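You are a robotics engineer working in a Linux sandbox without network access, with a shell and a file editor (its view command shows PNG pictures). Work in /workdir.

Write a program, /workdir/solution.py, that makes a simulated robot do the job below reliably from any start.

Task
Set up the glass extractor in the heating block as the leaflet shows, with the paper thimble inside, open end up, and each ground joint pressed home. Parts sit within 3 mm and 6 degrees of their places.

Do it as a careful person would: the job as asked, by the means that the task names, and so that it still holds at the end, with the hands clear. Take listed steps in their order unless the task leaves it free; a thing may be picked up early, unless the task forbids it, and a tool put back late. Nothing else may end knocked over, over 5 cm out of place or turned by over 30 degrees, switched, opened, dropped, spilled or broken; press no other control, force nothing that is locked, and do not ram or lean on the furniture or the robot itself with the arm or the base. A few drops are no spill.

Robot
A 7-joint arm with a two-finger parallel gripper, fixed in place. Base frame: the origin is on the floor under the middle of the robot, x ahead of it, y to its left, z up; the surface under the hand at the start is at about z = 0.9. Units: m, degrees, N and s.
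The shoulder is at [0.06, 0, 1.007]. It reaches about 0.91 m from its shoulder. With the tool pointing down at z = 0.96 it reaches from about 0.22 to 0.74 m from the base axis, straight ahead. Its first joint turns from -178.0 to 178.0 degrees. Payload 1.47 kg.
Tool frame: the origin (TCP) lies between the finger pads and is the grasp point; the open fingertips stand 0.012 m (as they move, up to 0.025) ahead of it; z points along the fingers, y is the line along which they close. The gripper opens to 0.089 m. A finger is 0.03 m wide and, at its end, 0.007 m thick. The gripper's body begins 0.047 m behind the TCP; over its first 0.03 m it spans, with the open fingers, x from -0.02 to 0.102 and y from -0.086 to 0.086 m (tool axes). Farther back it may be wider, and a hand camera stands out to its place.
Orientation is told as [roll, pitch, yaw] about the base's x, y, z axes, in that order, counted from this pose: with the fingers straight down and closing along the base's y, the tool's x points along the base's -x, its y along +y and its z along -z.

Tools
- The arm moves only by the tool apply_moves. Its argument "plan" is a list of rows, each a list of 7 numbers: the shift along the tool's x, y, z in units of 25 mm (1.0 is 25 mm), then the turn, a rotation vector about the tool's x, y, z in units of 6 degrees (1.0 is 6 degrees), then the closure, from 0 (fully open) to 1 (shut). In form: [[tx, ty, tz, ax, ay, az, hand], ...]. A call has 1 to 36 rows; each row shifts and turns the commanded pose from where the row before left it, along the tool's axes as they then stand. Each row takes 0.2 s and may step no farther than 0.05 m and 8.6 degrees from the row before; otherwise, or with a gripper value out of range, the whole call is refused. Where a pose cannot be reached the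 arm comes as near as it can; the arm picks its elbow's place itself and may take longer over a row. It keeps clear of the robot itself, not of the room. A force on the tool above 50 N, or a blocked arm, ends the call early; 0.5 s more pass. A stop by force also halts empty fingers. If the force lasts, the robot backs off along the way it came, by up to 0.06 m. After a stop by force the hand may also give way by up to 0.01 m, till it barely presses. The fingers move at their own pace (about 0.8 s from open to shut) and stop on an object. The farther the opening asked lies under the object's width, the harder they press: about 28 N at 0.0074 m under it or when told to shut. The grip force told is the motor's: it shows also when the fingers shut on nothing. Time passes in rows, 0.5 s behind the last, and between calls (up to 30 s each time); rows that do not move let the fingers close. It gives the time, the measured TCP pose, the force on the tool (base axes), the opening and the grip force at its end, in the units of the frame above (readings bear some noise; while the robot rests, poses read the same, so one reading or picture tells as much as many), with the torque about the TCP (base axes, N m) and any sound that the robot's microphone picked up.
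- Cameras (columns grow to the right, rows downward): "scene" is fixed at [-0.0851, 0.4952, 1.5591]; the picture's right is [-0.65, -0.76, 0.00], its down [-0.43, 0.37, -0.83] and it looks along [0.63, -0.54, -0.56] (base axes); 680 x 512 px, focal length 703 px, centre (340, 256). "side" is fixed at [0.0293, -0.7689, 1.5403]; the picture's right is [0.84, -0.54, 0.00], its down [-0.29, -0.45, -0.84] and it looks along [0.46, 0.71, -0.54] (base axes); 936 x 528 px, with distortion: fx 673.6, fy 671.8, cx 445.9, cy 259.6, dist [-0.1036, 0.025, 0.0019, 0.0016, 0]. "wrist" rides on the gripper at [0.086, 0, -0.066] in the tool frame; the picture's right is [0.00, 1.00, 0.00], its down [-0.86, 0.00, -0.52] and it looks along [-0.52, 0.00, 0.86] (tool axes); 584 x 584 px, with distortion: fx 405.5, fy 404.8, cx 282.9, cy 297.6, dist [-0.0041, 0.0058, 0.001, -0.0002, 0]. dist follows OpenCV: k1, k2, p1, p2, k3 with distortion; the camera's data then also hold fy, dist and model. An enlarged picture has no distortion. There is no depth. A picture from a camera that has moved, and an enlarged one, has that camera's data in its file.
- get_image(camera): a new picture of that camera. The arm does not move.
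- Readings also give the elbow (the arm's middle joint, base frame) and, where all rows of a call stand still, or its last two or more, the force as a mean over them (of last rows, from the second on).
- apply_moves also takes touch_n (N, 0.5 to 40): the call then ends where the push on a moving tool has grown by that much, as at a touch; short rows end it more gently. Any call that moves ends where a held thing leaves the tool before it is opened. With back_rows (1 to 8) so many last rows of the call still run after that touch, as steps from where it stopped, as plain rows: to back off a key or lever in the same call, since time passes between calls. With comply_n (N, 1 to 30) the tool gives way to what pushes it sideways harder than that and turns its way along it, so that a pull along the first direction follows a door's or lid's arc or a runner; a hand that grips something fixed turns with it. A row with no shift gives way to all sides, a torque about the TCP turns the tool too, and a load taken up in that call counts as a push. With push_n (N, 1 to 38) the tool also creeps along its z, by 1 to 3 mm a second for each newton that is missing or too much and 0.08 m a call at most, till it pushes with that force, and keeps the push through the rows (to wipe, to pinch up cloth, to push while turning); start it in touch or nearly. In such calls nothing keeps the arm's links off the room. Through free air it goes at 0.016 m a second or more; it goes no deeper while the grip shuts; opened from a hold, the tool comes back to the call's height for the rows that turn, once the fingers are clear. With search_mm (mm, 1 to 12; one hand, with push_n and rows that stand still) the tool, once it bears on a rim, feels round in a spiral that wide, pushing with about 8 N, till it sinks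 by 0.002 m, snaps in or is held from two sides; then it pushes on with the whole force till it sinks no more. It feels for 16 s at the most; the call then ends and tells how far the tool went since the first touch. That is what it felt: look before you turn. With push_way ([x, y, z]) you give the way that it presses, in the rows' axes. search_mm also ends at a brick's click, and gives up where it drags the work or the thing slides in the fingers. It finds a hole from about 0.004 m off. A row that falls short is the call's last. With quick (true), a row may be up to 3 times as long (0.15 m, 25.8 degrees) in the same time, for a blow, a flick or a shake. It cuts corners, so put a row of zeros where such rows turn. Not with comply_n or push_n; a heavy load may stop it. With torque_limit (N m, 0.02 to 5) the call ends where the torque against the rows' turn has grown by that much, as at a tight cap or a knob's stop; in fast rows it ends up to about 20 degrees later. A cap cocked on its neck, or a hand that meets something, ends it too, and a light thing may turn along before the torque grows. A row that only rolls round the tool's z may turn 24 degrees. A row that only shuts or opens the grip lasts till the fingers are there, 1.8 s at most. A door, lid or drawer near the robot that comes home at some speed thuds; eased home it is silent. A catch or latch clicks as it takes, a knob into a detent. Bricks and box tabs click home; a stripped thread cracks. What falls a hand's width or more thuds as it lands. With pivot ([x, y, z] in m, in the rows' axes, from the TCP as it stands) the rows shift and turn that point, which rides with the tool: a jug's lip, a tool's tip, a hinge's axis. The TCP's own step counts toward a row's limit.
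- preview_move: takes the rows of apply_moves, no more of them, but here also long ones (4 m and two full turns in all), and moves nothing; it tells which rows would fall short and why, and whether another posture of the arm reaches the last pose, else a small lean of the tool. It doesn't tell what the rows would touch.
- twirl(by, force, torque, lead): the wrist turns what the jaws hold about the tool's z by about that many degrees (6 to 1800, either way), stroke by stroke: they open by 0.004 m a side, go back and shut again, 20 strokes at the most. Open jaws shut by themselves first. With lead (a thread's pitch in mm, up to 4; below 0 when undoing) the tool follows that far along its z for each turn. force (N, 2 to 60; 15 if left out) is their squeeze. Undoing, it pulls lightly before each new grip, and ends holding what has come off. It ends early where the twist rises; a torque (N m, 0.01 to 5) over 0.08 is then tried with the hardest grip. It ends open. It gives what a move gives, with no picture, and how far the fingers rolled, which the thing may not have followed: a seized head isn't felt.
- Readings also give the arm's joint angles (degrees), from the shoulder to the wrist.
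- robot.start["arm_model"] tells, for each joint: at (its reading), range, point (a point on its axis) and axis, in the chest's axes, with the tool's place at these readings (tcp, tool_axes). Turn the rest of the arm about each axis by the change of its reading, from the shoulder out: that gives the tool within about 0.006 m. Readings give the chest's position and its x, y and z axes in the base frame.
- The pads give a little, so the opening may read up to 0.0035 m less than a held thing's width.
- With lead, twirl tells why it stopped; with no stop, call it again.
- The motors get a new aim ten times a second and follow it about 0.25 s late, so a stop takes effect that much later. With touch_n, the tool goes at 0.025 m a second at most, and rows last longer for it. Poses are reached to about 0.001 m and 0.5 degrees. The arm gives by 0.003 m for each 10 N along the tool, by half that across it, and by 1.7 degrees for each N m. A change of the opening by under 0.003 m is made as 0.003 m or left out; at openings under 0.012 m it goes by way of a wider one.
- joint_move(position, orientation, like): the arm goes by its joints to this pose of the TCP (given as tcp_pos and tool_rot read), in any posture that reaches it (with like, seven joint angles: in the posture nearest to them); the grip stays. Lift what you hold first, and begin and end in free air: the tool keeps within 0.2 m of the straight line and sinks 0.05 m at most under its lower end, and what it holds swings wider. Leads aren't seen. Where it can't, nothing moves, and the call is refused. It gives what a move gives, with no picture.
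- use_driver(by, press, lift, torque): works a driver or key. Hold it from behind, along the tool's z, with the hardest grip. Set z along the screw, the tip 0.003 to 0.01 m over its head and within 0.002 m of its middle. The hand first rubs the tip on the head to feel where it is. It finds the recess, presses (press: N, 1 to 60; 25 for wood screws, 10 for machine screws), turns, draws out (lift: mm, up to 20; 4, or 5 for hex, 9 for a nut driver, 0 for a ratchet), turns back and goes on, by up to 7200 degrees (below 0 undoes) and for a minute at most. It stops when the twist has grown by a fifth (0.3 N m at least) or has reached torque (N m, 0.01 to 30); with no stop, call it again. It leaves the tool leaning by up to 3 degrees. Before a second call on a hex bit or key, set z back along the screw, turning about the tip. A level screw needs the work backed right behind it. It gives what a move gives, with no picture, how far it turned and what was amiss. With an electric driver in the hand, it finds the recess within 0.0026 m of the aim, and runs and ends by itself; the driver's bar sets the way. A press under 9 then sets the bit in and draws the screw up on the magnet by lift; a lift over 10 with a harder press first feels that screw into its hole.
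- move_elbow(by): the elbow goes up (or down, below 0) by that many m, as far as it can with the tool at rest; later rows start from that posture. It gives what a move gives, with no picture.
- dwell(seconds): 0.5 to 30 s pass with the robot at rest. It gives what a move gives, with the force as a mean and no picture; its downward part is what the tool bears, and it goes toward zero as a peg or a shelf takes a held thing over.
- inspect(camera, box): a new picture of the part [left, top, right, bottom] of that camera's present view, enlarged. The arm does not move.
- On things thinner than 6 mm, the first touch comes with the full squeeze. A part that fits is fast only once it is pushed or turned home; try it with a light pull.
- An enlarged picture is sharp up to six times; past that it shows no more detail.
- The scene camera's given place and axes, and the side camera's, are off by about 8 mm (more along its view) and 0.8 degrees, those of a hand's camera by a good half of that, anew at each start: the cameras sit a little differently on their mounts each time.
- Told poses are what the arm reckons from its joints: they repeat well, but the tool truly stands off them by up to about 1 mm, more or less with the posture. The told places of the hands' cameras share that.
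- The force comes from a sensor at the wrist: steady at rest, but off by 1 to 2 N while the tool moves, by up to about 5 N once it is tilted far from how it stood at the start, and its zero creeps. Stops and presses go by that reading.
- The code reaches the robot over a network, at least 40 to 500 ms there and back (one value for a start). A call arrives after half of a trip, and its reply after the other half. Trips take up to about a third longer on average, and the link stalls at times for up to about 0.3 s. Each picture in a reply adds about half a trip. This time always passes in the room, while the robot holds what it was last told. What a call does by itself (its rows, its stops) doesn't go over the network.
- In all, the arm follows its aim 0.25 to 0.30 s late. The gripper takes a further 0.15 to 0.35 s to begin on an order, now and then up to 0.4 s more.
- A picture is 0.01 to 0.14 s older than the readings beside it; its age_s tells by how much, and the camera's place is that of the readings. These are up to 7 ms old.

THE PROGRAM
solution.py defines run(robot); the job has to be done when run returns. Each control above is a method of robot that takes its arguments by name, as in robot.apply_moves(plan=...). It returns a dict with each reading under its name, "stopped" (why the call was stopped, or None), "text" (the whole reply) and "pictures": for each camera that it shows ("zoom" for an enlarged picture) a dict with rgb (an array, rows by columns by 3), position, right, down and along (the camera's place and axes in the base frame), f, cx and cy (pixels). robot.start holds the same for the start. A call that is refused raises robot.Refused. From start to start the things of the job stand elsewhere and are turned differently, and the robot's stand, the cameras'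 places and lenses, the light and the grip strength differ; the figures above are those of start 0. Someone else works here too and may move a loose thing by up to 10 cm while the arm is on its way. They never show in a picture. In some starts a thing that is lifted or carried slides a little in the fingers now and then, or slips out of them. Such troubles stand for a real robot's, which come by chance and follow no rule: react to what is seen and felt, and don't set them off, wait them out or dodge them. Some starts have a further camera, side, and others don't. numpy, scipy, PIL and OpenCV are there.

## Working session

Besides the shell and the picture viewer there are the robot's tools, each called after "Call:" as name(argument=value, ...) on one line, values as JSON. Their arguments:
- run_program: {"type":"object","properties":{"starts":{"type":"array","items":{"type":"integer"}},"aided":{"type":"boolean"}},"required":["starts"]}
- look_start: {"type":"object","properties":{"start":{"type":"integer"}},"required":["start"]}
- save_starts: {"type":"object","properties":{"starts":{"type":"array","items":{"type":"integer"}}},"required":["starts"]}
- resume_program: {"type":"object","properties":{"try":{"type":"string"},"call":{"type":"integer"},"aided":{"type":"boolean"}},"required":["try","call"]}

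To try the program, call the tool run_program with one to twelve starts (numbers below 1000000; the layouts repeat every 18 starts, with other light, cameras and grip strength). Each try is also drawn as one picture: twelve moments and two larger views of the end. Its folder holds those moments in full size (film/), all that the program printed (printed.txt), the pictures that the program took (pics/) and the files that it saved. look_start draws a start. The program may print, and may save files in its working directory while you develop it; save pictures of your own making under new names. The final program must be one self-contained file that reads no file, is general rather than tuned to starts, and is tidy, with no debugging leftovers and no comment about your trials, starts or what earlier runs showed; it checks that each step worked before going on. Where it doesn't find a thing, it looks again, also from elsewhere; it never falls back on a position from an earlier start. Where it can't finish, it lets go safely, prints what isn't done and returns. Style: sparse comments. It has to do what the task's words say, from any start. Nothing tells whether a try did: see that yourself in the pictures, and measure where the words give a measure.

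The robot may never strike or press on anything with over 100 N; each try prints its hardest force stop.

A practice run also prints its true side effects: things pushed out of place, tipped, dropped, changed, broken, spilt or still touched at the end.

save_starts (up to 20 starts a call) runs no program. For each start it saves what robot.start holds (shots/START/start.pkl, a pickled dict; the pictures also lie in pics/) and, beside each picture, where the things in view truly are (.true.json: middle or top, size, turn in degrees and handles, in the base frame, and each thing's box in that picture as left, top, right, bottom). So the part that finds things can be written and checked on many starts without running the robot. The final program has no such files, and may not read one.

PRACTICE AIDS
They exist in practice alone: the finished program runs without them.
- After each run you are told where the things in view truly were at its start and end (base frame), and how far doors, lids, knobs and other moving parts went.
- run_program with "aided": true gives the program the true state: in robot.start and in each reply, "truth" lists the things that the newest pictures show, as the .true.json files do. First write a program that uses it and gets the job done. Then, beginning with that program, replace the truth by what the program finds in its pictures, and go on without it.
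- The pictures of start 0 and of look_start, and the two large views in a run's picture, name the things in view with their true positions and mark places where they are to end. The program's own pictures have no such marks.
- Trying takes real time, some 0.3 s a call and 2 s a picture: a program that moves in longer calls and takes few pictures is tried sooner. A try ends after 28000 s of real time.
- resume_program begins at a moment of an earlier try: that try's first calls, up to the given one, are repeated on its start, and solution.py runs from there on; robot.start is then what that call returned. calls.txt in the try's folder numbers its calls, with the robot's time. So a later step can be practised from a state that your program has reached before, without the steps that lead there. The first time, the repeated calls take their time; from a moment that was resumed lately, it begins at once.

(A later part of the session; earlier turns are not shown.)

```bash
cd /workdir && cat src/d_arm.py src/e_robot.py
```

```text
class Arm:
    """The arm's joints; postures and poses come in batches."""

    def __init__(self, start):
        model = start['arm_model']
        chest = np.array(start['chest axes'])
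        self.points = np.array(model['point']) @ chest + start['chest position']
        self.axes = unit(np.array(model['axis']) @ chest)
        to_zero = self.links(-np.radians([model['at']]))
        self.points, self.axes = (a[0] for a in self.joints(to_zero))
        self.tool = to_zero[0, 6] @ tool_pose(start)
        self.low, self.high = np.radians(model['range']).T + [[0.1], [-0.1]]
        self.low[[1, 3]] = np.radians([-60, 44])

    def links(self, q):
        cross = np.cross(np.eye(3), self.axes[:, None])
        turn = np.eye(3) + np.sin(q)[..., None, None] * cross + (1 - np.cos(q))[..., None, None] * (cross @ cross)
        links = np.tile(np.eye(4), (len(q), 7, 1, 1))
        links[..., :3, :3] = turn
        links[..., :3, 3] = self.points - np.einsum('njab,jb->nja', turn, self.points)
        for j in range(1, 7):
            links[:, j] = links[:, j - 1] @ links[:, j]
        return links

    def joints(self, links):
        turn = links[..., :3, :3]
        return np.einsum('njab,jb->nja', turn, self.points) + links[..., :3, 3], np.einsum('njab,jb->nja', turn, self.axes)

    def tool_at(self, q):
        return self.links(q)[:, 6] @ self.tool

    def solve(self, goals, q, steps=25):
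        """The postures next to q that give these tool poses, and whether they do."""
        q, miss = np.clip(q, self.low, self.high), np.ones(len(q))
        busy = np.arange(len(q))
        for _ in range(steps):
            links = self.links(q[busy])
            (points, axes), now = self.joints(links), links[:, 6] @ self.tool
            turn = np.einsum('nab,nb->na', now[:, :3, :3], turn_between(now, goals[busy]))
            error = np.c_[goals[busy, :3, 3] - now[:, :3, 3], 0.3 * turn]
            miss[busy] = np.linalg.norm(error, axis=1)
            jacobian = np.concatenate([np.cross(axes, now[:, None, :3, 3] - points), 0.3 * axes], 2)
            ease = np.tile([1, 1, 0.6, 1, 1, 1, 1], (len(busy), 1))
            for _ in range(2):
                eased = jacobian * ease[..., None]
                step = ease * (eased @ np.linalg.solve(eased.transpose(0, 2, 1) @ eased + 3e-4 * np.eye(6), error[..., None]))[..., 0]
                ease = ease * np.where(step > 0, q[busy] < self.high, q[busy] > self.low)
            step *= 0.4 / np.maximum(np.abs(step).max(1, keepdims=True), 0.4)
            q[busy] = np.clip(q[busy] + step, self.low, self.high)
            busy = busy[miss[busy] > 0.0005]
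            if not len(busy):
                break
        return q, miss < 0.001

    def postures(self, goals):
        """Postures for these tool poses, each with the index of its pose."""
        wrist = goals[:, :3, 3] - 0.25 * goals[:, :3, 2] - self.points[0]
        index = np.flatnonzero(np.linalg.norm(wrist, axis=1) < 0.73)
        if not len(index):
            return np.zeros((0, 7)), index
        wrist = wrist[index]
        bend = np.arccos(np.clip(np.linalg.norm(wrist, axis=1) / 0.66, 0, 0.95))
        q = np.zeros((len(index), 7))
        q[:, 0], q[:, 1], q[:, 3] = azimuth(wrist), np.arccos(unit(wrist)[:, 2]) - bend - 0.2, 0.4 + 2 * bend
        basis = frame(0.0, self.axes[4], np.cross(self.axes[5], self.axes[4]))[:3, :3]
        rest = self.links(q)[:, 3, :3, :3].transpose(0, 2, 1) @ goals[index, :3, :3] @ self.tool[:3, :3].T
        q[:, 4:] = Rotation.from_matrix(basis.T @ rest @ basis).as_euler('ZYZ')
        flipped = q * [1, 1, 1, 1, 1, -1, 1] + [0, 0, 0, 0, np.pi, 0, np.pi]
        index = np.tile(index, 2)
        q, found = self.solve(goals[index], wrap(np.vstack([q, flipped])))
        return q[found], index[found]

    def strain(self, q):
        """Grows as a posture gets awkward."""
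        room = np.minimum(q - self.low, self.high - q)
        return (0.4 * np.abs(q[:, 2]) + 0.15 * q[:, 4] ** 2 + 2.5 * np.maximum(0.3 - room, 0).sum(1)
                + 2 * np.maximum(0.35 - np.abs(q[:, 5]), 0))

    def bulk(self, q):
        """Tool poses, spheres round the forearm and the wrist, and the rods that the hand has to keep clear of."""
        links = self.links(q)
        points, axes = self.joints(links)
        wrist = points[:, 4]
        centres = ([wrist - back * axes[:, 4] for back in np.linspace(0.06, 0.34, 6)]
                   + [points[:, 3], points[:, 6], wrist + 0.04 * axes[:, 5], wrist - 0.04 * axes[:, 5]])
        rods = [(points[:, 0] - 0.3 * UP, points[:, 0], 0.1), (points[:, 0], points[:, 3], 0.08), (centres[5], wrist, 0.05)]
        return links[:, 6] @ self.tool, np.stack(centres, 1), rods


def tips_ahead(opening):
    return np.sqrt(0.055 ** 2 - (opening / 2 - 0.009) ** 2) - 0.030


FINGER = np.array([(x, y, 0, 0) for x, y in zip(*grid(np.linspace(-15, 15, 5), [0, 7]))]
                  + [(x, 0, -back, 0) for x, back in zip(*grid([-15, 15], [7, 14, 21, 28, 36, 45]))]
                  + [(x, r, -back, r) for back, r, count in ((5, 5, 4), (13, 7, 3), (23, 8.5, 3), (35, 10, 2), (52, 15, 1))
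                     for x in np.linspace(r - 15, 15 - r, count)]) * MM
FINGER_OUTLINE = np.array([(x, y, z) for x in (-15, 16) for y, z in ((-0.3, 0.5), (7, 0.5), (13, -12), (25, -55), (0, -55))]) * MM
PALM = np.array([(0, -25, -88, 24), (0, 0, -88, 24), (0, 25, -88, 24), (0, 0, -122, 46), (0, 0, -160, 52), (0, 0, -205, 56),
                 (-45, 0, -130, 36), (92, 0, -77, 28), (72, 0, -102, 18), (55, 0, -122, 18)]) * MM


def hand(opening):
    """Spheres (x, y, z, radius) that fill the hand, in the tool frame: one finger, the other, then the rest."""
    half = opening / 2
    finger = np.vstack([FINGER + [0, half, tips_ahead(opening), 0], (0, half + 0.024, -0.06, 0.02),
                        (0, half / 2 + 0.032, -0.085, 0.022), (0, half / 2 + 0.016, -0.05, 0.008)])
    return np.vstack([finger, finger * [1, -1, 1, 1], PALM])


def loaded(part, in_hand, width):
    return np.vstack([hand(width), np.c_[placed(in_hand, part.skin), np.zeros(len(part.skin))]])


class Bench:
    """Where the things are thought to be, and (as ghosts) where a lost one may be as well."""
    REACH = 0.86

    def __init__(self, arm, level, poses):
        self.arm, self.level, self.poses, self.ghosts = arm, level, poses, []

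    def gaps(self, points, without=()):
        """Distances to the nearest thing, exact up to some centimetres."""
        gap = np.minimum(points[..., 2] - self.level,
                         np.maximum(self.REACH - np.hypot(points[..., 0], points[..., 1]), points[..., 2] - self.level - 0.45))
        for shape, T in [*self.poses.items(), *self.ghosts]:
            if shape not in without:
                near = ((points - middle(shape, T)) ** 2).sum(-1) < (shape.span + 0.08) ** 2
                gap[near] = np.minimum(gap[near], shape.distance(local(T, points[near])))
        return gap

    def room(self, poses, spheres, without=()):
        return (self.gaps(placed(poses, spheres[..., :3]), without) - spheres[..., 3]).min(-1)

    def arm_room(self, q):
        tool, centres, rods = self.arm.bulk(q)
        spheres = hand(OPEN)
        spheres = spheres[(spheres[:, 3] > 0.006) & (spheres[:, 2] > -0.14)]
        own = [(rod_gap(placed(tool, spheres[:, :3]), a[:, None], b[:, None]) - spheres[:, 3]).min(1) - r for a, b, r in rods]
        return np.min([self.gaps(centres).min(1) - 0.065, *own], 0)

    def route(self, start, goal, load, carried=None):
        """Postures to pass so that the load's spheres touch nothing, and a carried axis leans no more than it must."""
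        ends = np.array([start, goal])
        rise = np.r_[np.linspace(0, 0.25, 11), RANDOM.uniform(0, 0.3, 69)]
        shift = (RANDOM.normal(size=(80, 2, 3)) * np.maximum(np.arange(80) - 10, 0)[:, None, None] * 0.002).clip(-0.25, 0.25)
        tools = self.arm.tool_at(ends)
        height = tools[:, 2, 3]
        shift[..., 2] = np.maximum(shift[..., 2] + height.min() + rise[:, None] * 1.5 - height, 0)
        vias = self.arm.solve(shifted(tools, shift).reshape(-1, 4, 4), np.tile(ends, (80, 1)), 12)[0].reshape(80, 2, 7)
        vias[0] = ends
        for via in vias:
            corners = np.vstack([start, via, goal])
            corners = corners[np.r_[True, np.abs(np.diff(corners, axis=0)).max(1) > 0.02]]
            corners = np.vstack([corners[:max(len(corners) - 1, 1)], goal])
            path = subdivided(corners, 0.03)
            tools = self.arm.tool_at(path)
            room = np.minimum(self.room(tools, load), self.arm_room(path) + 0.015)
            gone = np.linalg.norm(tools[:, None, :3, 3] - tools[[0, -1], :3, 3], axis=2)
            need = np.minimum((room[[0, -1]] - 0.002 + 0.15 * gone).min(1), 0.018)
            lean = np.zeros(2) if carried is None else np.arccos(np.clip(tools[:, 2, :3] @ carried, -1, 1))
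            if (room >= need).all() and lean.max() < lean[[0, -1]].max() * 1.3 + 0.3:
                return corners
        return None


def subdivided(corners, step):
    legs = [np.linspace(a, b, int(np.abs((b - a) / step).max()) + 2)[1:] for a, b in zip(corners, corners[1:])]
    return np.vstack([corners[0], *legs])

STRIDES = np.array([0.9, 0.6, 0.9, 0.7, 1.1, 0.9, 2.2])


class Worker:
    """Moves the arm among the known things and takes pictures."""

    def __init__(self, robot):
        self.robot, self.reading = robot, robot.start
        self.arm = Arm(robot.start)
        self.bench = Bench(self.arm, 0.9, {})
        self.wrist, self.fixed = Camera(robot, 'wrist'), []
        self.mount = np.linalg.inv(self.tool) @ self.wrist.lens.told
        self.opening, self.held, self.in_hand, self.held_width = OPEN, None, None, 0.0
        self.snaps, self.ends = 0, []

    @property
    def tool(self):
        return tool_pose(self.reading)

    @property
    def posture(self):
        return np.radians(self.reading['joint angles'])

    def load(self):
        return loaded(self.held, self.in_hand, self.held_width) if self.held else hand(self.opening)

    def call(self, control, **arguments):
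        self.reading = getattr(self.robot, control)(**arguments)
        heard = self.reading['text'].partition('heard:')[2].partition('\n')[0]
        self.snaps = max(self.snaps + heard.count('snap') - heard.count('pop'), 0)
        if self.held and ('left the tool' in self.reading['text'] or self.reading['grip_width'] < self.held_width - 0.003):
            part, self.held = self.held, None
            self.bench.ghosts += [(part, T) for T in self.ends if np.linalg.norm((T - self.tool @ self.in_hand)[:2, 3]) < 0.06]
            raise Trouble(f'the {part.name} slipped out of the fingers')
        return self.reading

    def rows(self, plan, **options):
        closure = 1 - self.opening / OPEN
        return self.call('apply_moves', plan=[[*map(float, row), float(closure)] for row in plan], **options)

    def set_opening(self, opening):
        if opening != self.opening:
            self.opening = opening
            self.rows(np.zeros((3, 6)))
        return self.reading['grip_width']

    def slide(self, goal, step=0.02, **options):
        """Moves the tool in a straight line and tells whether it got there."""
        start = self.tool
        shift, turn = local(start, goal[:3, 3]), turn_between(start, goal)
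        count = int(min(max(np.linalg.norm(shift) / step, np.linalg.norm(turn) / 0.1), 35)) + 1
        shifts = Rotation.from_rotvec(np.outer(np.arange(count), turn / count)).inv().apply(shift / count)
        self.rows(np.c_[shifts / 0.025, np.tile(np.degrees(turn) / 6 / count, (count, 1))], **options)
        return np.linalg.norm(self.tool[:3, 3] - goal[:3, 3]) < 0.0025

    def travel(self, goal, posture):
        """Goes to a tool pose round everything that is known, and tells whether it got there."""
        for stride in (1, 0.35):
            path = self.bench.route(self.posture, posture, self.load(), self.in_hand[:3, 2] if self.held else None)
            if path is None:
                return False
            path = subdivided(path, stride * STRIDES)[1:]
            with suppress(self.robot.Refused):
                if all(self.swing(T, q) for q, T in zip(path, [*self.arm.tool_at(path)[:-1], goal])):
                    return True
        return False

    def swing(self, goal, posture):
        self.call('joint_move', position=goal[:3, 3].tolist(), orientation=tool_angles(goal),
                  like=np.degrees(posture).tolist())
        if self.reading['stopped']:
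            raise Trouble('the arm was stopped on its way')
        return np.abs(self.posture - posture).max() < 0.5

    def fingers(self):
        outline = FINGER_OUTLINE + [0, self.reading['grip_width'] / 2, tips_ahead(self.reading['grip_width'])]
        return [placed(self.tool, outline * [1, side, 1]) for side in (1, -1)]

    def picture_of(self, centre, span):
        self.wrist.lens.told = self.tool @ self.mount
        return self.wrist.picture_of(centre, span, self.fingers())

    def picture_from(self, camera, centre, span):
        """A picture by a fixed camera, without what the arm hides in it."""
        _, centres, rods = self.arm.bulk(self.posture[None])
        spheres = hand(self.reading['grip_width'])
        spheres = spheres[spheres[:, 3] > 0.012]
        spheres = np.vstack([np.c_[placed(self.tool, spheres[:, :3]), spheres[:, 3]], np.c_[centres[0], np.full(len(centres[0]), 0.055)],
                             *(np.c_[np.linspace(a[0], b[0], 8), np.full(8, 0.07)] for a, b, _ in rods[:2])])
        eye = camera.lens.told
        spheres = spheres[local(eye, spheres[:, :3])[:, 2] < local(eye, centre)[2] + 0.02]
        ring = heading(circle(10)) @ eye[:3, :3].T
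        return camera.picture_of(centre, span, self.fingers() + [s[:3] + s[3] * ring for s in spheres])

    def tiles(self):
        size = self.wrist.lens.size
        return [self.wrist.picture(size * at, size / 4, self.fingers()) for at in np.transpose(grid([0.25, 0.75], [0.25, 0.75]))]

    def go_to_see(self, cameras, costs):
        """Takes the hand camera to the handiest of these poses and gives its index, or None."""
        goals = cameras @ np.linalg.inv(self.mount)
        free = np.flatnonzero(np.isfinite(costs))
        free = free[(self.bench.room(goals[free], self.load()) > 0.02) & (goals[free, 2, 3] > self.bench.level + 0.11)]
        q, index = self.arm.postures(goals[free])
        index = free[index]
        if len(q):
            costs = costs[index] + self.arm.strain(q) + 0.25 * np.abs(q - self.posture) @ [1, 1, 1, 1, 0.8, 0.8, 0.4]
            costs[self.bench.arm_room(q) < 0.005] = np.inf
            for k in np.argsort(costs)[:8]:
                if np.isfinite(costs[k]) and self.travel(goals[index[k]], q[k]):
                    return index[k]
        return None

    def close_ups(self, shape, T, dips, margin=0.025):
        """Pictures of a thing from several sides, looking down by about so many degrees."""
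        centre, span = middle(shape, T), shape.span + margin
        way, down, roll, distance = grid(circle(12), np.radians([25, 40, 52, 64, 76, 88]), circle(4), 0.11 + span * np.array([1.1, 1.6]))
        sight = heading(way) * np.cos(down)[:, None] - np.outer(np.sin(down), UP)
        right = Rotation.from_rotvec(sight * roll[:, None]).apply(heading(way + np.pi / 2))
        cameras = frame(centre - sight * distance[:, None], sight, right)
        marks = placed(T, shape.middle * [[0.4], [1], [2]])
        rays = marks[:, None] - sight[:, None, None] * np.linspace(0.01, 0.2, 14)[:, None]
        others = [s for s in self.bench.poses if s is shape or self.bench.poses[s][2, 3] < T[2, 3] - 0.005 and s.glass]
        hidden = (self.bench.gaps(rays, others).min(2) < 0.004).sum(1)
        costs = 1.5 * hidden + 4 * distance
        views = []
        for dip in dips:
            k = self.go_to_see(cameras, costs + np.abs(np.degrees(down) - dip) / (20 if dip < 90 else 4))
            if k is None:
                break
            views.append(self.picture_of(centre, span))
            costs = costs + np.maximum(55 - np.degrees(np.arccos(np.clip(sight @ sight[k], -1, 1))), 0) ** 2 / 400
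        return views

    def park(self):
        """Lifts the hand well clear of everything."""
        way, out, high = grid(azimuth(self.tool[:3, 3]) + np.radians([0, -20, 20]), [0.36, 0.42], [0.36, 0.42])
        places = heading(way) * out[:, None] + np.outer(self.bench.level + high, UP)
        self.go_to_see(frame(places, -UP, -heading(way)) @ self.mount, -20 * high)

    def overview(self, sweep=0):
        """Pictures from straight above, in an arc round the place that the scene camera looks at."""
        scene = View(self.robot.start['pictures']['scene']).camera
        shoulder = self.arm.points[0] * [1, 1, 0]
        ahead = azimuth(scene[:3, 3] + scene[:3, 2] * (self.bench.level - scene[2, 3]) / scene[2, 2] - shoulder)
        ways = ahead + np.radians([-52, -26, 0, 26, 52] if sweep % 2 else [-36, -12, 12, 36])
        out, high, roll = grid(np.array([0.53, 0.5, 0.46, 0.4]), [0.43, 0.47, 0.51], np.radians([-90, -75, -105]))
        costs = 20 * (high + np.abs(out - (0.53, 0.46, 0.4)[sweep])) + np.abs(roll + np.pi / 2)
        views = []
        for way in ways if self.posture[0] < ahead else ways[::-1]:
            places = shoulder + np.outer(out, heading(way)) + np.outer(self.bench.level + high, UP)
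            self.go_to_see(frame(places, -UP, heading(way + roll)), costs)
            views += self.tiles()
        return views
```

```bash
cd /workdir && cat src/f_find.py src/g_plan.py
```

```text
LEAST_SCORES = {BLOCK: 0.3, HOLDER: 0.5, FLASK: 0.22, BODY: 0.25, THIMBLE: 0.28, CONDENSER: 0.4, TUBE: 0.29}


def upright(T):
    return T[..., 2, 2] > 0.98


def liberty(shape, T):
    """Ways in which a thing that rests so may be off, scaled to about 1 mm."""
    if not isinstance(shape, Part):
        return freedom(np.eye(3)[:2] * MM, [UP * 1.3 * MM / shape.span])
    axis = T[:3, 2]
    if T[2, 2] > 0.9999:
        return freedom(np.eye(3)[:2] * MM)
    across = unit(np.cross(axis, UP))
    return freedom([1.5 * MM * axis, MM * across, 0.25 * MM * UP], [0.025 * np.cross(axis, across), 0.008 * across])


def standing(shape, spots):
    return frame(spots, UP, heading(RANDOM.uniform(0, 2 * np.pi, len(spots))))


def lying(part, spots, pitch=0.0):
    """Poses with random turns whose middle is one radius above each spot."""
    turn, roll = RANDOM.uniform(0, 2 * np.pi, (2, len(spots)))
    axis = heading(turn) * np.cos(pitch + 0 * turn)[:, None] + np.outer(np.sin(pitch + 0 * turn), UP)
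    side = Rotation.from_rotvec(axis * roll[:, None]).apply(heading(turn + np.pi / 2))
    return frame(spots + UP * (part.radius - MM) - axis * part.length / 2, axis, side)


def rolled(poses, count):
    return (poses[:, None] @ frame(0.0, UP, heading(circle(count)))).reshape(-1, 4, 4)


def search(shape, poses, views, tolerance, count=4):
    """The best few of many guesses, each improved, with their scores."""
    poses, _ = best_apart(shape, poses, support(shape, poses, views, tolerance, 3), 40 * count, 2 * tolerance)
    poses, scores = climb(shape, poses, views, tolerance * np.array([0.9, 0.6]), 30)
    poses, _ = best_apart(shape, poses, scores, 4 * count, 2 * tolerance)
    if shape.rods:
        ends = twisted(poses, np.c_[0 * poses[:, :3, 3], np.pi * poses[:, :3, 0]], middle(shape, poses))
        poses = climb(shape, np.vstack([poses, ends[ends[:, 2, 2] > -0.9]]), views, tolerance * np.array([0.9, 0.6]))[0]
    poses, scores = climb(shape, poses, views, tolerance * np.array([0.6, 0.45, 0.35, 0.3]))
    return best_apart(shape, poses, scores, count, 2 * tolerance)


def best_roll(part, T, views):
    """The pose turned about its axis so that the part's rods are where the pictures show them."""
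    poses = rolled(T[None], 720)
    scores = support(part.arms, poses, views, 0.5 * MM)
    scores = sum(np.roll(scores, k) for k in range(-2, 3)) / 5
    return poses[scores.argmax()], scores.max()


def label_turn(T, views):
    """The block's turn as told by the dark label on its wall, and how plainly that label is seen."""
    out = heading(circle(720))
    wall = T[:3, 3] + BLOCK.radius * out + np.arange(14.5, 41)[:, None, None] * MM * UP
    dark, seen = np.zeros((2, len(out)))
    for view in views:
        grey = np.log(view.sample(view.project(wall)).mean(2) + 3)
        contrast = np.minimum(grey[:3].mean(0), grey[-3:].mean(0)) - np.percentile(grey[6:21], 20, axis=0)
        facing = (unit(view.camera[:3, 3] - wall[13]) * out).sum(1)
        weight = np.maximum(facing - 0.12, 0) * view.shows(wall[0]) * view.shows(wall[-1])
        dark, seen = dark + weight * (np.clip(contrast / 0.5, 0, 1) - 0.5), seen + weight
    window = (np.arange(len(out))[:, None] + np.arange(-48, 49)) % len(out)
    match = (dark / (seen + 0.02))[window].mean(1)
    best = match.argmax()
    return azimuth(out[best]) + np.pi / 2, 2 * match[best]


class Finder(Worker):
    """Finds the things and keeps their poses up to date."""

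    def spots(self, centres, reach, density):
        low, high = np.min(centres, 0) - reach, np.max(centres, 0) + reach
        spots = RANDOM.uniform(low, high, (int(density * np.prod((high - low)[:2])), 3))
        spots[:, 2] = self.bench.level
        return spots[np.abs(np.hypot(spots[:, 0], spots[:, 1]) - 0.58) < 0.32]

    def seat(self, part):
        base, height, _ = SEATS[part]
        return shifted(frame(self.bench.poses[base][:3, 3], UP, self.bench.poses[BLOCK][:3, 0]), UP * height)

    def hole(self, part):
        return self.bench.poses[HOLDER] @ frame(HOLES[part])

    def resting(self, part, poses):
        """Those poses in which the part sinks into nothing and is borne on both sides of its middle."""
        gaps = self.bench.gaps(placed(poses, part.spine[:, :3]), PARTS) - part.spine[:, 3]
        borne = (np.maximum(gaps[:, :6].min(1), gaps[:, 5:].min(1)) < 0.008) | (poses[:, 2, 2] == 0) & (gaps.min(1) < 0.003)
        return poses[np.where(upright(poses), gaps[:, 5:].min(1) > -0.006, (gaps.min(1) > -0.008) & borne)]

    def guesses(self, shape, spots, anyhow):
        """Poses in which a thing may rest at these spots: its usual ones, or all."""
        if shape is LEAFLET:
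            return frame(spots, UP, heading(azimuth(spots) - np.pi / 2 + RANDOM.uniform(-0.8, 0.8, len(spots))))
        if shape not in PARTS:
            return standing(shape, spots)
        poses = [lying(shape, spots) if shape.rods else standing(shape, spots)]
        if anyhow:
            gaps = self.bench.gaps(spots + UP * 0.04, PARTS)
            near = np.repeat(spots[gaps < 0.035], 4, 0)
            leaning = lying(shape, near, RANDOM.uniform(-1.1, 1.1, len(near)))
            leaning[:, 2, 3] += np.abs(leaning[:, 2, 2]) * (shape.length / 2 - 0.4 * shape.radius) - RANDOM.uniform(0, 0.01, len(near))
            poses += [leaning, lying(shape, spots[gaps < 0.01] + UP * 2 * HOLDER.HALF[2]), standing(shape, spots[::8]) if shape.rods else lying(shape, spots)]
        poses = [self.resting(shape, kind) for kind in poses]
        places = ([self.hole(shape)] if shape in HOLES else []) + ([self.seat(shape)] if SEATS[shape][0] in self.bench.poses else [])
        for T in places:
            if np.linalg.norm((spots - T[:3, 3])[:, :2], axis=1).min() < 0.02:
                poses.append(standing(shape, T[:3, 3] + RANDOM.normal(size=(200, 3)) * [0.002, 0.002, 0]))
        return np.vstack(poses)

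    def candidates(self, shape, views, anyhow=False):
        density, tolerance = {BLOCK: (2e4, 6), HOLDER: (1e5, 7), LEAFLET: (1e5, 8), BODY: (5e5, 3), CONDENSER: (2e5, 4)}.get(shape, (1e5, 3))
        for view in views:
            view.cover_only([placed(T, other.skin) for other, T in self.bench.poses.items()
                             if other not in (shape, BODY) and not (other in (BLOCK, HOLDER) and (anyhow or shape is TUBE))])
        spots = self.spots([view.camera[:3, 3] for view in views], 0.3, density)
        batches = (self.guesses(shape, batch, anyhow) for batch in np.array_split(spots, len(spots) // 20000 + 1))
        poses = np.vstack([batch[np.argsort(-support(shape, batch, views, tolerance * MM, 3))[:1500]] for batch in batches])
        poses, scores = search(shape, poses, views, tolerance * MM, 6)
        if shape is HOLDER:
            poses, scores = climb(shape, rolled(poses, 2), views, np.array([4, 3, 2]) * MM)
        return best_apart(shape, poses, scores, 4, 0.065 if shape.rods else 0.02)

    def gauge(self, shape, T, views):
        """The pose near T that these close pictures show best, and how well."""
        if shape not in PARTS:
            poses = climb(shape, T[None], views, np.array([6, 4, 3, 2]) * MM)[0]
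        else:
            near = climb(shape, np.tile(T, (30, 1, 1)), views, [3 * MM], 2)[0]
            poses = search(shape, np.vstack([near, self.guesses(shape, self.spots([middle(shape, T)], 0.025, 2e6), T[2, 2] ** 2 > 0.01)]), views, 3 * MM, 4)[0]
        results = []
        for pose in poses:
            (pose,), (score,), aligned, _ = fit([(shape, pose, 3 * liberty(shape, pose))], views, (1.4, 1, 0.7, 0.5, 0.5))
            pose, bonus = best_roll(shape, pose, aligned) if shape.rods else (pose, 0)
            results.append((score + 0.4 * bonus, pose, score))
        return max(results, key=lambda result: result[0])[1:]

    def confirm(self, shape, T, expected=False):
        """Looks closely for a thing near T, measures it, and tells whether it is there."""
        for _ in range(3):
            self.bench.poses[shape] = T
            if shape is THIMBLE and T[2, 3] > self.bench.level + 0.08:
                dips = [90]
            else:
                dips = [52, 52, 52, 88] if upright(T) and shape.rods else [52, 52] if shape is TUBE else [65, 65]
            views = self.close_ups(shape, T, dips)
            if not views:
                break
            found, score = self.gauge(shape, T, views)
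            self.note('confirm', shape, found, score)
            moved, T = np.linalg.norm(middle(shape, found) - middle(shape, T)), found
            if score < LEAST_SCORES[shape] * (0.7 if expected and moved < 0.005 else 1):
                break
            if moved < 0.02:
                self.bench.poses[shape] = T
                self.bench.ghosts = [ghost for ghost in self.bench.ghosts if ghost[0] is not shape]
                if shape is BLOCK:
                    self.read_label(views)
                return True
        del self.bench.poses[shape]
        return False

    def locate(self, shape):
        """Measures a thing where it was last seen, or else searches the bench for it."""
        self.set_opening(OPEN)
        if shape in self.bench.poses:
            self.bench.ghosts.insert(0, (shape, self.bench.poses[shape]))
        if any(self.confirm(shape, T, expected=True) for other, T in self.bench.ghosts if other is shape):
            return
        if not any(self.hunt(shape, self.overview(sweep)) for sweep in range(3)):
            raise Trouble(f'the {shape.name} is nowhere to be seen')

    def hunt(self, shape, views):
        for anyhow in (False, True):
            for T, score in zip(*self.candidates(shape, views, anyhow)):
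                self.note('candidate', shape, T, score)
                if score > 0.1 and self.confirm(shape, T):
                    return True
        return False

    def calibrate(self, shapes, views, widths):
        things = [(shape, self.bench.poses[shape], 10 * liberty(shape, self.bench.poses[shape])) for shape in shapes]
        found = fit(things, views, widths, self.wrist.error, 0.002)
        self.wrist.error, self.bench.level = found.mount, found.poses[0][2, 3]
        self.bench.poses.update(zip(shapes, found.poses))
        for view in views:
            view.camera = view.told @ found.mount

    def align(self, camera):
        """Finds how a fixed camera truly stands, from the large things, and tells whether that worked."""
        things = [(shape, self.bench.poses[shape], np.zeros((0, 6))) for shape in (BLOCK, HOLDER, LEAFLET)]
        spots = self.spots([middle(shape, T) for shape, T, _ in things], 0.1, 1e4)
        u, v = camera.lens.project(spots[camera.lens.shows(spots)]).astype(int).T
        camera.table_colour = np.median(camera.lens.logarithm()[v, u], 0)
        views = [self.picture_from(camera, middle(shape, T), 0.8 * shape.span + 0.04) for shape, T, _ in things]
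        shifts = np.c_[(*grid(*[np.arange(-42, 43, 2) * MM] * 2),)] @ camera.lens.told[:3, :2].T
        shift = shifts[sum(support(shape, shifted(T, shifts), [view], 3 * MM) for (shape, T, _), view in zip(things, views)).argmax()]
        for view in views:
            view.camera, view.doubt = shifted(view.camera, -shift), 0.0
        _, scores, _, camera.error = fit(things, views, (5, 4, 3, 2, 1.4, 1, 0.7, 0.7), np.linalg.inv(views[0].told) @ views[0].camera)
        self.note('align', BLOCK, self.bench.poses[BLOCK], camera.name, *scores, camera.error[:3, 3] * 1000, np.degrees(turn_between(np.eye(4), camera.error)))
        return np.median(scores) > 0.3

    def read_label(self, views):
        T = self.bench.poses[BLOCK]
        for dip in (35, 45, None):
            turn, plain = label_turn(T, views)
            if plain > 0.6:
                self.bench.poses[BLOCK] = frame(T[:3, 3], UP, heading(turn))
                return
            if dip:
                views = views + self.close_ups(BLOCK, T, [dip] * 4)
        raise Trouble('the label on the block cannot be read')

    def first_look(self):
        """Finds everything roughly, and how the hand camera sits on its mount."""
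        self.bench.poses, self.bench.ghosts = {}, []
        for sweep in range(3):
            views = self.overview(sweep)
            self.wrist.table_colour = np.median([view.table_colour for view in views], 0)
            for view in views:
                view.table_colour = self.wrist.table_colour
            for shape in (BLOCK, HOLDER, LEAFLET):
                poses, scores = self.candidates(shape, views)
                self.note('survey', shape, poses[0], scores[0])
                if scores[0] > 0.25:
                    self.bench.poses[shape] = poses[0]
            if len(self.bench.poses) == 3:
                break
        else:
            raise Trouble('the block, the holder or the leaflet is nowhere to be seen')
        for view in views:
            view.cover_only([])
        self.calibrate([BLOCK, HOLDER, LEAFLET], views, (6, 4, 3, 2, 1.4, 1))
        for part in (TUBE, CONDENSER, FLASK, THIMBLE, BODY):
            poses, scores = self.candidates(part, views)
            self.note('survey', part, poses[0], scores[0])
            self.bench.poses[part] = poses[0]
        for view in views:
            view.cover_only([])
        close = self.close_ups(BLOCK, self.bench.poses[BLOCK], [52] * 4)
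        self.calibrate([BLOCK, HOLDER], views + close, (3, 2, 1.4, 1, 0.7, 0.5, 0.5))
        self.read_label(close)
        self.note('calibrated', BLOCK, self.bench.poses[BLOCK], 0)

    def survey(self):
        self.first_look()
        for shape in (HOLDER, BODY, CONDENSER, THIMBLE, TUBE):
            self.locate(shape)
        self.park()
        cameras = [Camera(self.robot, name) for name in self.robot.start['pictures'] if name != 'wrist']
        self.fixed = [camera for camera in cameras if self.align(camera)]
def grips(part, T):
    """Tool poses in the part's frame, with the part's width there and how poor each hold is."""
    ways = circle(24) if upright(T) else np.radians(np.add(*grid([0, 180], [-30, -22, -15, -8, 0, 8, 15, 22, 30])))
    way, tilt, depth, zone = grid(azimuth(np.cross(UP, T[2, :3] + 1e-9)) + ways, np.radians(np.arange(-120, 121, 15)),
                                  [0.015] if upright(T) else [0.014, 0.01, 0.006], range(len(GRIPS[part])))
    edge, end, width, poor = np.array(GRIPS[part])[zone].T
    sin, cos = np.abs(np.sin(tilt)), np.abs(np.cos(tilt))
    beyond = depth - 0.015 * cos
    inward = heading(way + np.pi / 2) * np.where(tilt < 0, -1, 1)[:, None]
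    z = inward * sin[:, None] - np.outer(end * np.cos(tilt), UP)
    tips = np.outer(edge + end * 0.015 * sin, UP) + inward * beyond[:, None]
    poses = frame(tips - z * tips_ahead(width)[:, None], z, np.cross(heading(way), z))
    axis = placed(np.linalg.inv(poses), np.outer(np.arange(0, part.length, MM), UP))
    contact = ((np.abs(axis[..., 0]) < 0.014) & (np.abs(tips_ahead(width)[:, None] - 0.018 - axis[..., 2]) < 0.017)).sum(1)
    costs = 12 / np.clip(contact, 1, 20) + 0.3 * sin * upright(T) + 100 * (0.015 - depth) + 2 * (np.abs(tilt) > 1.6)
    costs += poor * (not upright(T)) + 0.5 * zone * upright(T)
    pad = np.c_[(*grid(np.linspace(-0.015, 0.015, 5), [0], np.linspace(-0.03, 0, 6)),)]
    pads = placed(poses, pad + np.c_[0 * width, width / 2, tips_ahead(width)][:, None])
    keep = (contact > 4) & (part.distance(pads).min(1) > -0.0008) & ~((np.abs(axis[..., 0]) < 0.04) & (axis[..., 2] < -0.035)).any(1) & ((T @ poses)[:, 2, 2] < 0.05)
    return poses[keep], width[keep], costs[keep]


# Poses to put a part in, with their costs, how deep it dips in there, and from how high it is let down.
Places = namedtuple('Places', 'goals costs depth rise')
Move = namedtuple('Move', 'part grip width opening goal depth rise over_part over_goal final cost')


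class Planner(Finder):
    """Chooses grips and postures."""

    def __init__(self, robot):
        super().__init__(robot)
        self.origin, self.vacated = None, []

    def handling(self, tools, widths, play, rise, part):
        """For tool poses that are reached from above: the cost of each, and the posture up there."""
        _, first, same = np.unique(np.c_[tools.reshape(-1, 16), widths].round(4) + 0.0, axis=0, return_index=True, return_inverse=True)
        tools, widths = tools[first], widths[first]
        room = np.full(len(tools), -1.0)
        for width in np.unique(widths):
            chosen = (widths == width) & (tools[:, 2, 2] < 0.05)
            spheres = np.vstack([hand(width), hand(width + 2 * play)])
            room[chosen] = np.min([self.bench.room(shifted(tools[chosen], UP * up), spheres, [part]) for up in (0, 0.02, rise)], 0)
        free = np.flatnonzero(room > 0.0015)
        low, index = self.arm.postures(tools[free])
        index = free[index]
        costs, postures = np.full(len(tools), np.inf), np.zeros((len(tools), 7))
        if len(index):
            high, found = self.arm.solve(shifted(tools[index], UP * rise), low)
            cost = np.maximum(self.arm.strain(low), self.arm.strain(high)) + 0.004 / np.minimum(room[index], 0.015)
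            cost[~found | (np.abs(high - low).max(1) > 0.6) | (np.minimum(self.bench.arm_room(low), self.bench.arm_room(high)) < 0.003)] = np.inf
            order = np.argsort(-cost)
            costs[index[order]], postures[index[order]] = cost[order], high[order]
        return costs[same.ravel()], postures[same.ravel()]

    def plan(self, part, places, final=False):
        """The best move that takes the part to one of these places, or None."""
        T, (goals, goal_costs, depth, rise) = self.bench.poses[part], places
        holds, widths, costs = grips(part, T)
        spheres = np.array([hand(width) for width in widths])
        sweep = np.vstack([np.outer([0, 0.02, 0.04], pose[2, :3]) for pose in (T, goals[0])])
        own = (part.rod_distance(placed(holds, spheres[..., :3]) + sweep[:, None, None]) - spheres[..., 3]).min((0, 2))
        options = []
        for play, extra in ((0.008, 0), (0.003, 1.5)):
            taking, over_part = self.handling(T @ holds, widths, play, 0.05, part)
            usable = np.isfinite(taking) & (own > 0.001) & ~(upright(goals[0]) & (holds[:, 2, 3] < 0.025))
            hold, goal = grid(np.argsort(np.where(usable, costs + taking, np.inf))[:min(usable.sum(), 300)], np.arange(len(goals)))
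            if len(hold):
                leaving, over_goal = self.handling(goals[goal] @ holds[hold], widths[hold], play, rise, part)
                total = extra + costs[hold] + taking[hold] + goal_costs[goal] + leaving + 0.15 * np.abs(over_goal - over_part[hold]).sum(1)
                options += [Move(part, holds[h], widths[h], widths[h] + 2 * play, goals[goal[k]], depth, rise, over_part[h], over_goal[k], final, total[k])
                            for k in np.argsort(total)[:10] for h in [hold[k]] if np.isfinite(total[k])]
        others = Bench(self.arm, self.bench.level, {shape: pose for shape, pose in self.bench.poses.items() if shape is not part})
        for move in sorted(options, key=lambda move: move.cost):
            in_hand = np.linalg.inv(move.grip)
            if others.route(move.over_part, move.over_goal, loaded(part, in_hand, move.width), in_hand[:3, 2]) is not None:
                return move
        return None

    def free_spots(self, part, count):
        """Spots on the table between the things, with the most room round them, and how cramped each is."""
        corners = np.array([middle(shape, T) for shape, T in self.bench.poses.items()] + [self.origin[:3, 3]] + self.vacated)
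        spots = RANDOM.dirichlet(np.full(len(corners), 0.3), 1000) @ corners
        spots[:, 2] = self.bench.level
        ring = spots[:, None] + heading(circle(12)) * np.array([0.001, 0.035, 0.07])[:, None, None, None] + UP * 0.03
        costs = 100 * (0.03 - self.bench.gaps(ring, [part]).min((0, 2))) + 10 * np.abs(np.linalg.norm(spots[:, :2], axis=1) - 0.5)
        spots, costs = best_apart(BLOCK, frame(spots), -costs, count, 0.05)
        return spots[:, :3, 3], -costs

    def seats(self, part):
        seat = self.seat(part)
        goals = seat[None] if part.rods else rolled(frame(seat[:3, 3], UP, self.bench.poses[part][:3, 0])[None], 24)
        if part is THIMBLE:
            goals = np.vstack([shifted(goals, UP * (BODY.length + 0.002 - edge - SEATS[part][1])) for edge, *_ in GRIPS[part]])
        return Places(goals, 150 * (goals[:, 2, 3] - goals[:, 2, 3].min()), 0.02 if part is THIMBLE else SEATS[part][2], SEATS[part][2] + 0.018)

    def stands(self, part, keenness=0.3):
        """Upright places in the holder or on the table, best turned as on the stack when seen from the robot."""
        spots, costs = (self.hole(part)[None, :3, 3], np.zeros(1)) if part in HOLES else self.free_spots(part, 3)
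        block = self.bench.poses[BLOCK]
        spot, turn = grid(np.arange(len(spots)), wrap(circle(24)))
        goals = frame(spots[spot], UP, heading(turn + azimuth(block[:3, 0]) + azimuth(spots[spot]) - azimuth(block[:3, 3])))
        return Places(goals, costs[spot] + np.abs(turn) * bool(part.rods) * keenness, 0.022 * (part in HOLES), 0.045)

    def beds(self, part, across):
        """Places to lie with room round them, best with the top towards the robot; across is the part's way to keep level."""
        spots, costs = self.free_spots(part, 5)
        spot, turn = grid(np.arange(len(spots)), wrap(circle(12)))
        axis = heading(azimuth(spots[spot]) + np.pi + turn)
        goals = frame(0.0, axis, np.cross(UP, axis)) @ frame(0.0, UP, across * [1, -1, 0] + 1e-9)
        goals[:, :3, 3] = spots[spot] - axis * part.length / 2
        goals[:, 2, 3] += self.bench.level - placed(goals, part.skin)[..., 2].min(1)
        return Places(goals, costs[spot] + 0.5 * np.abs(turn), 0.0, 0.05)

    def next_move(self, part):
        """Onto the stack if that can be done, else onto its feet, else into the open."""
        T = self.origin = self.bench.poses[part]
        return (upright(T) and self.plan(part, self.seats(part), final=True)
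                or self.plan(part, self.stands(part, 3 if upright(T) else 0.3))
                or self.plan(part, self.beds(part, np.cross(UP, T[:3, 2]) @ T[:3, :3])))
```

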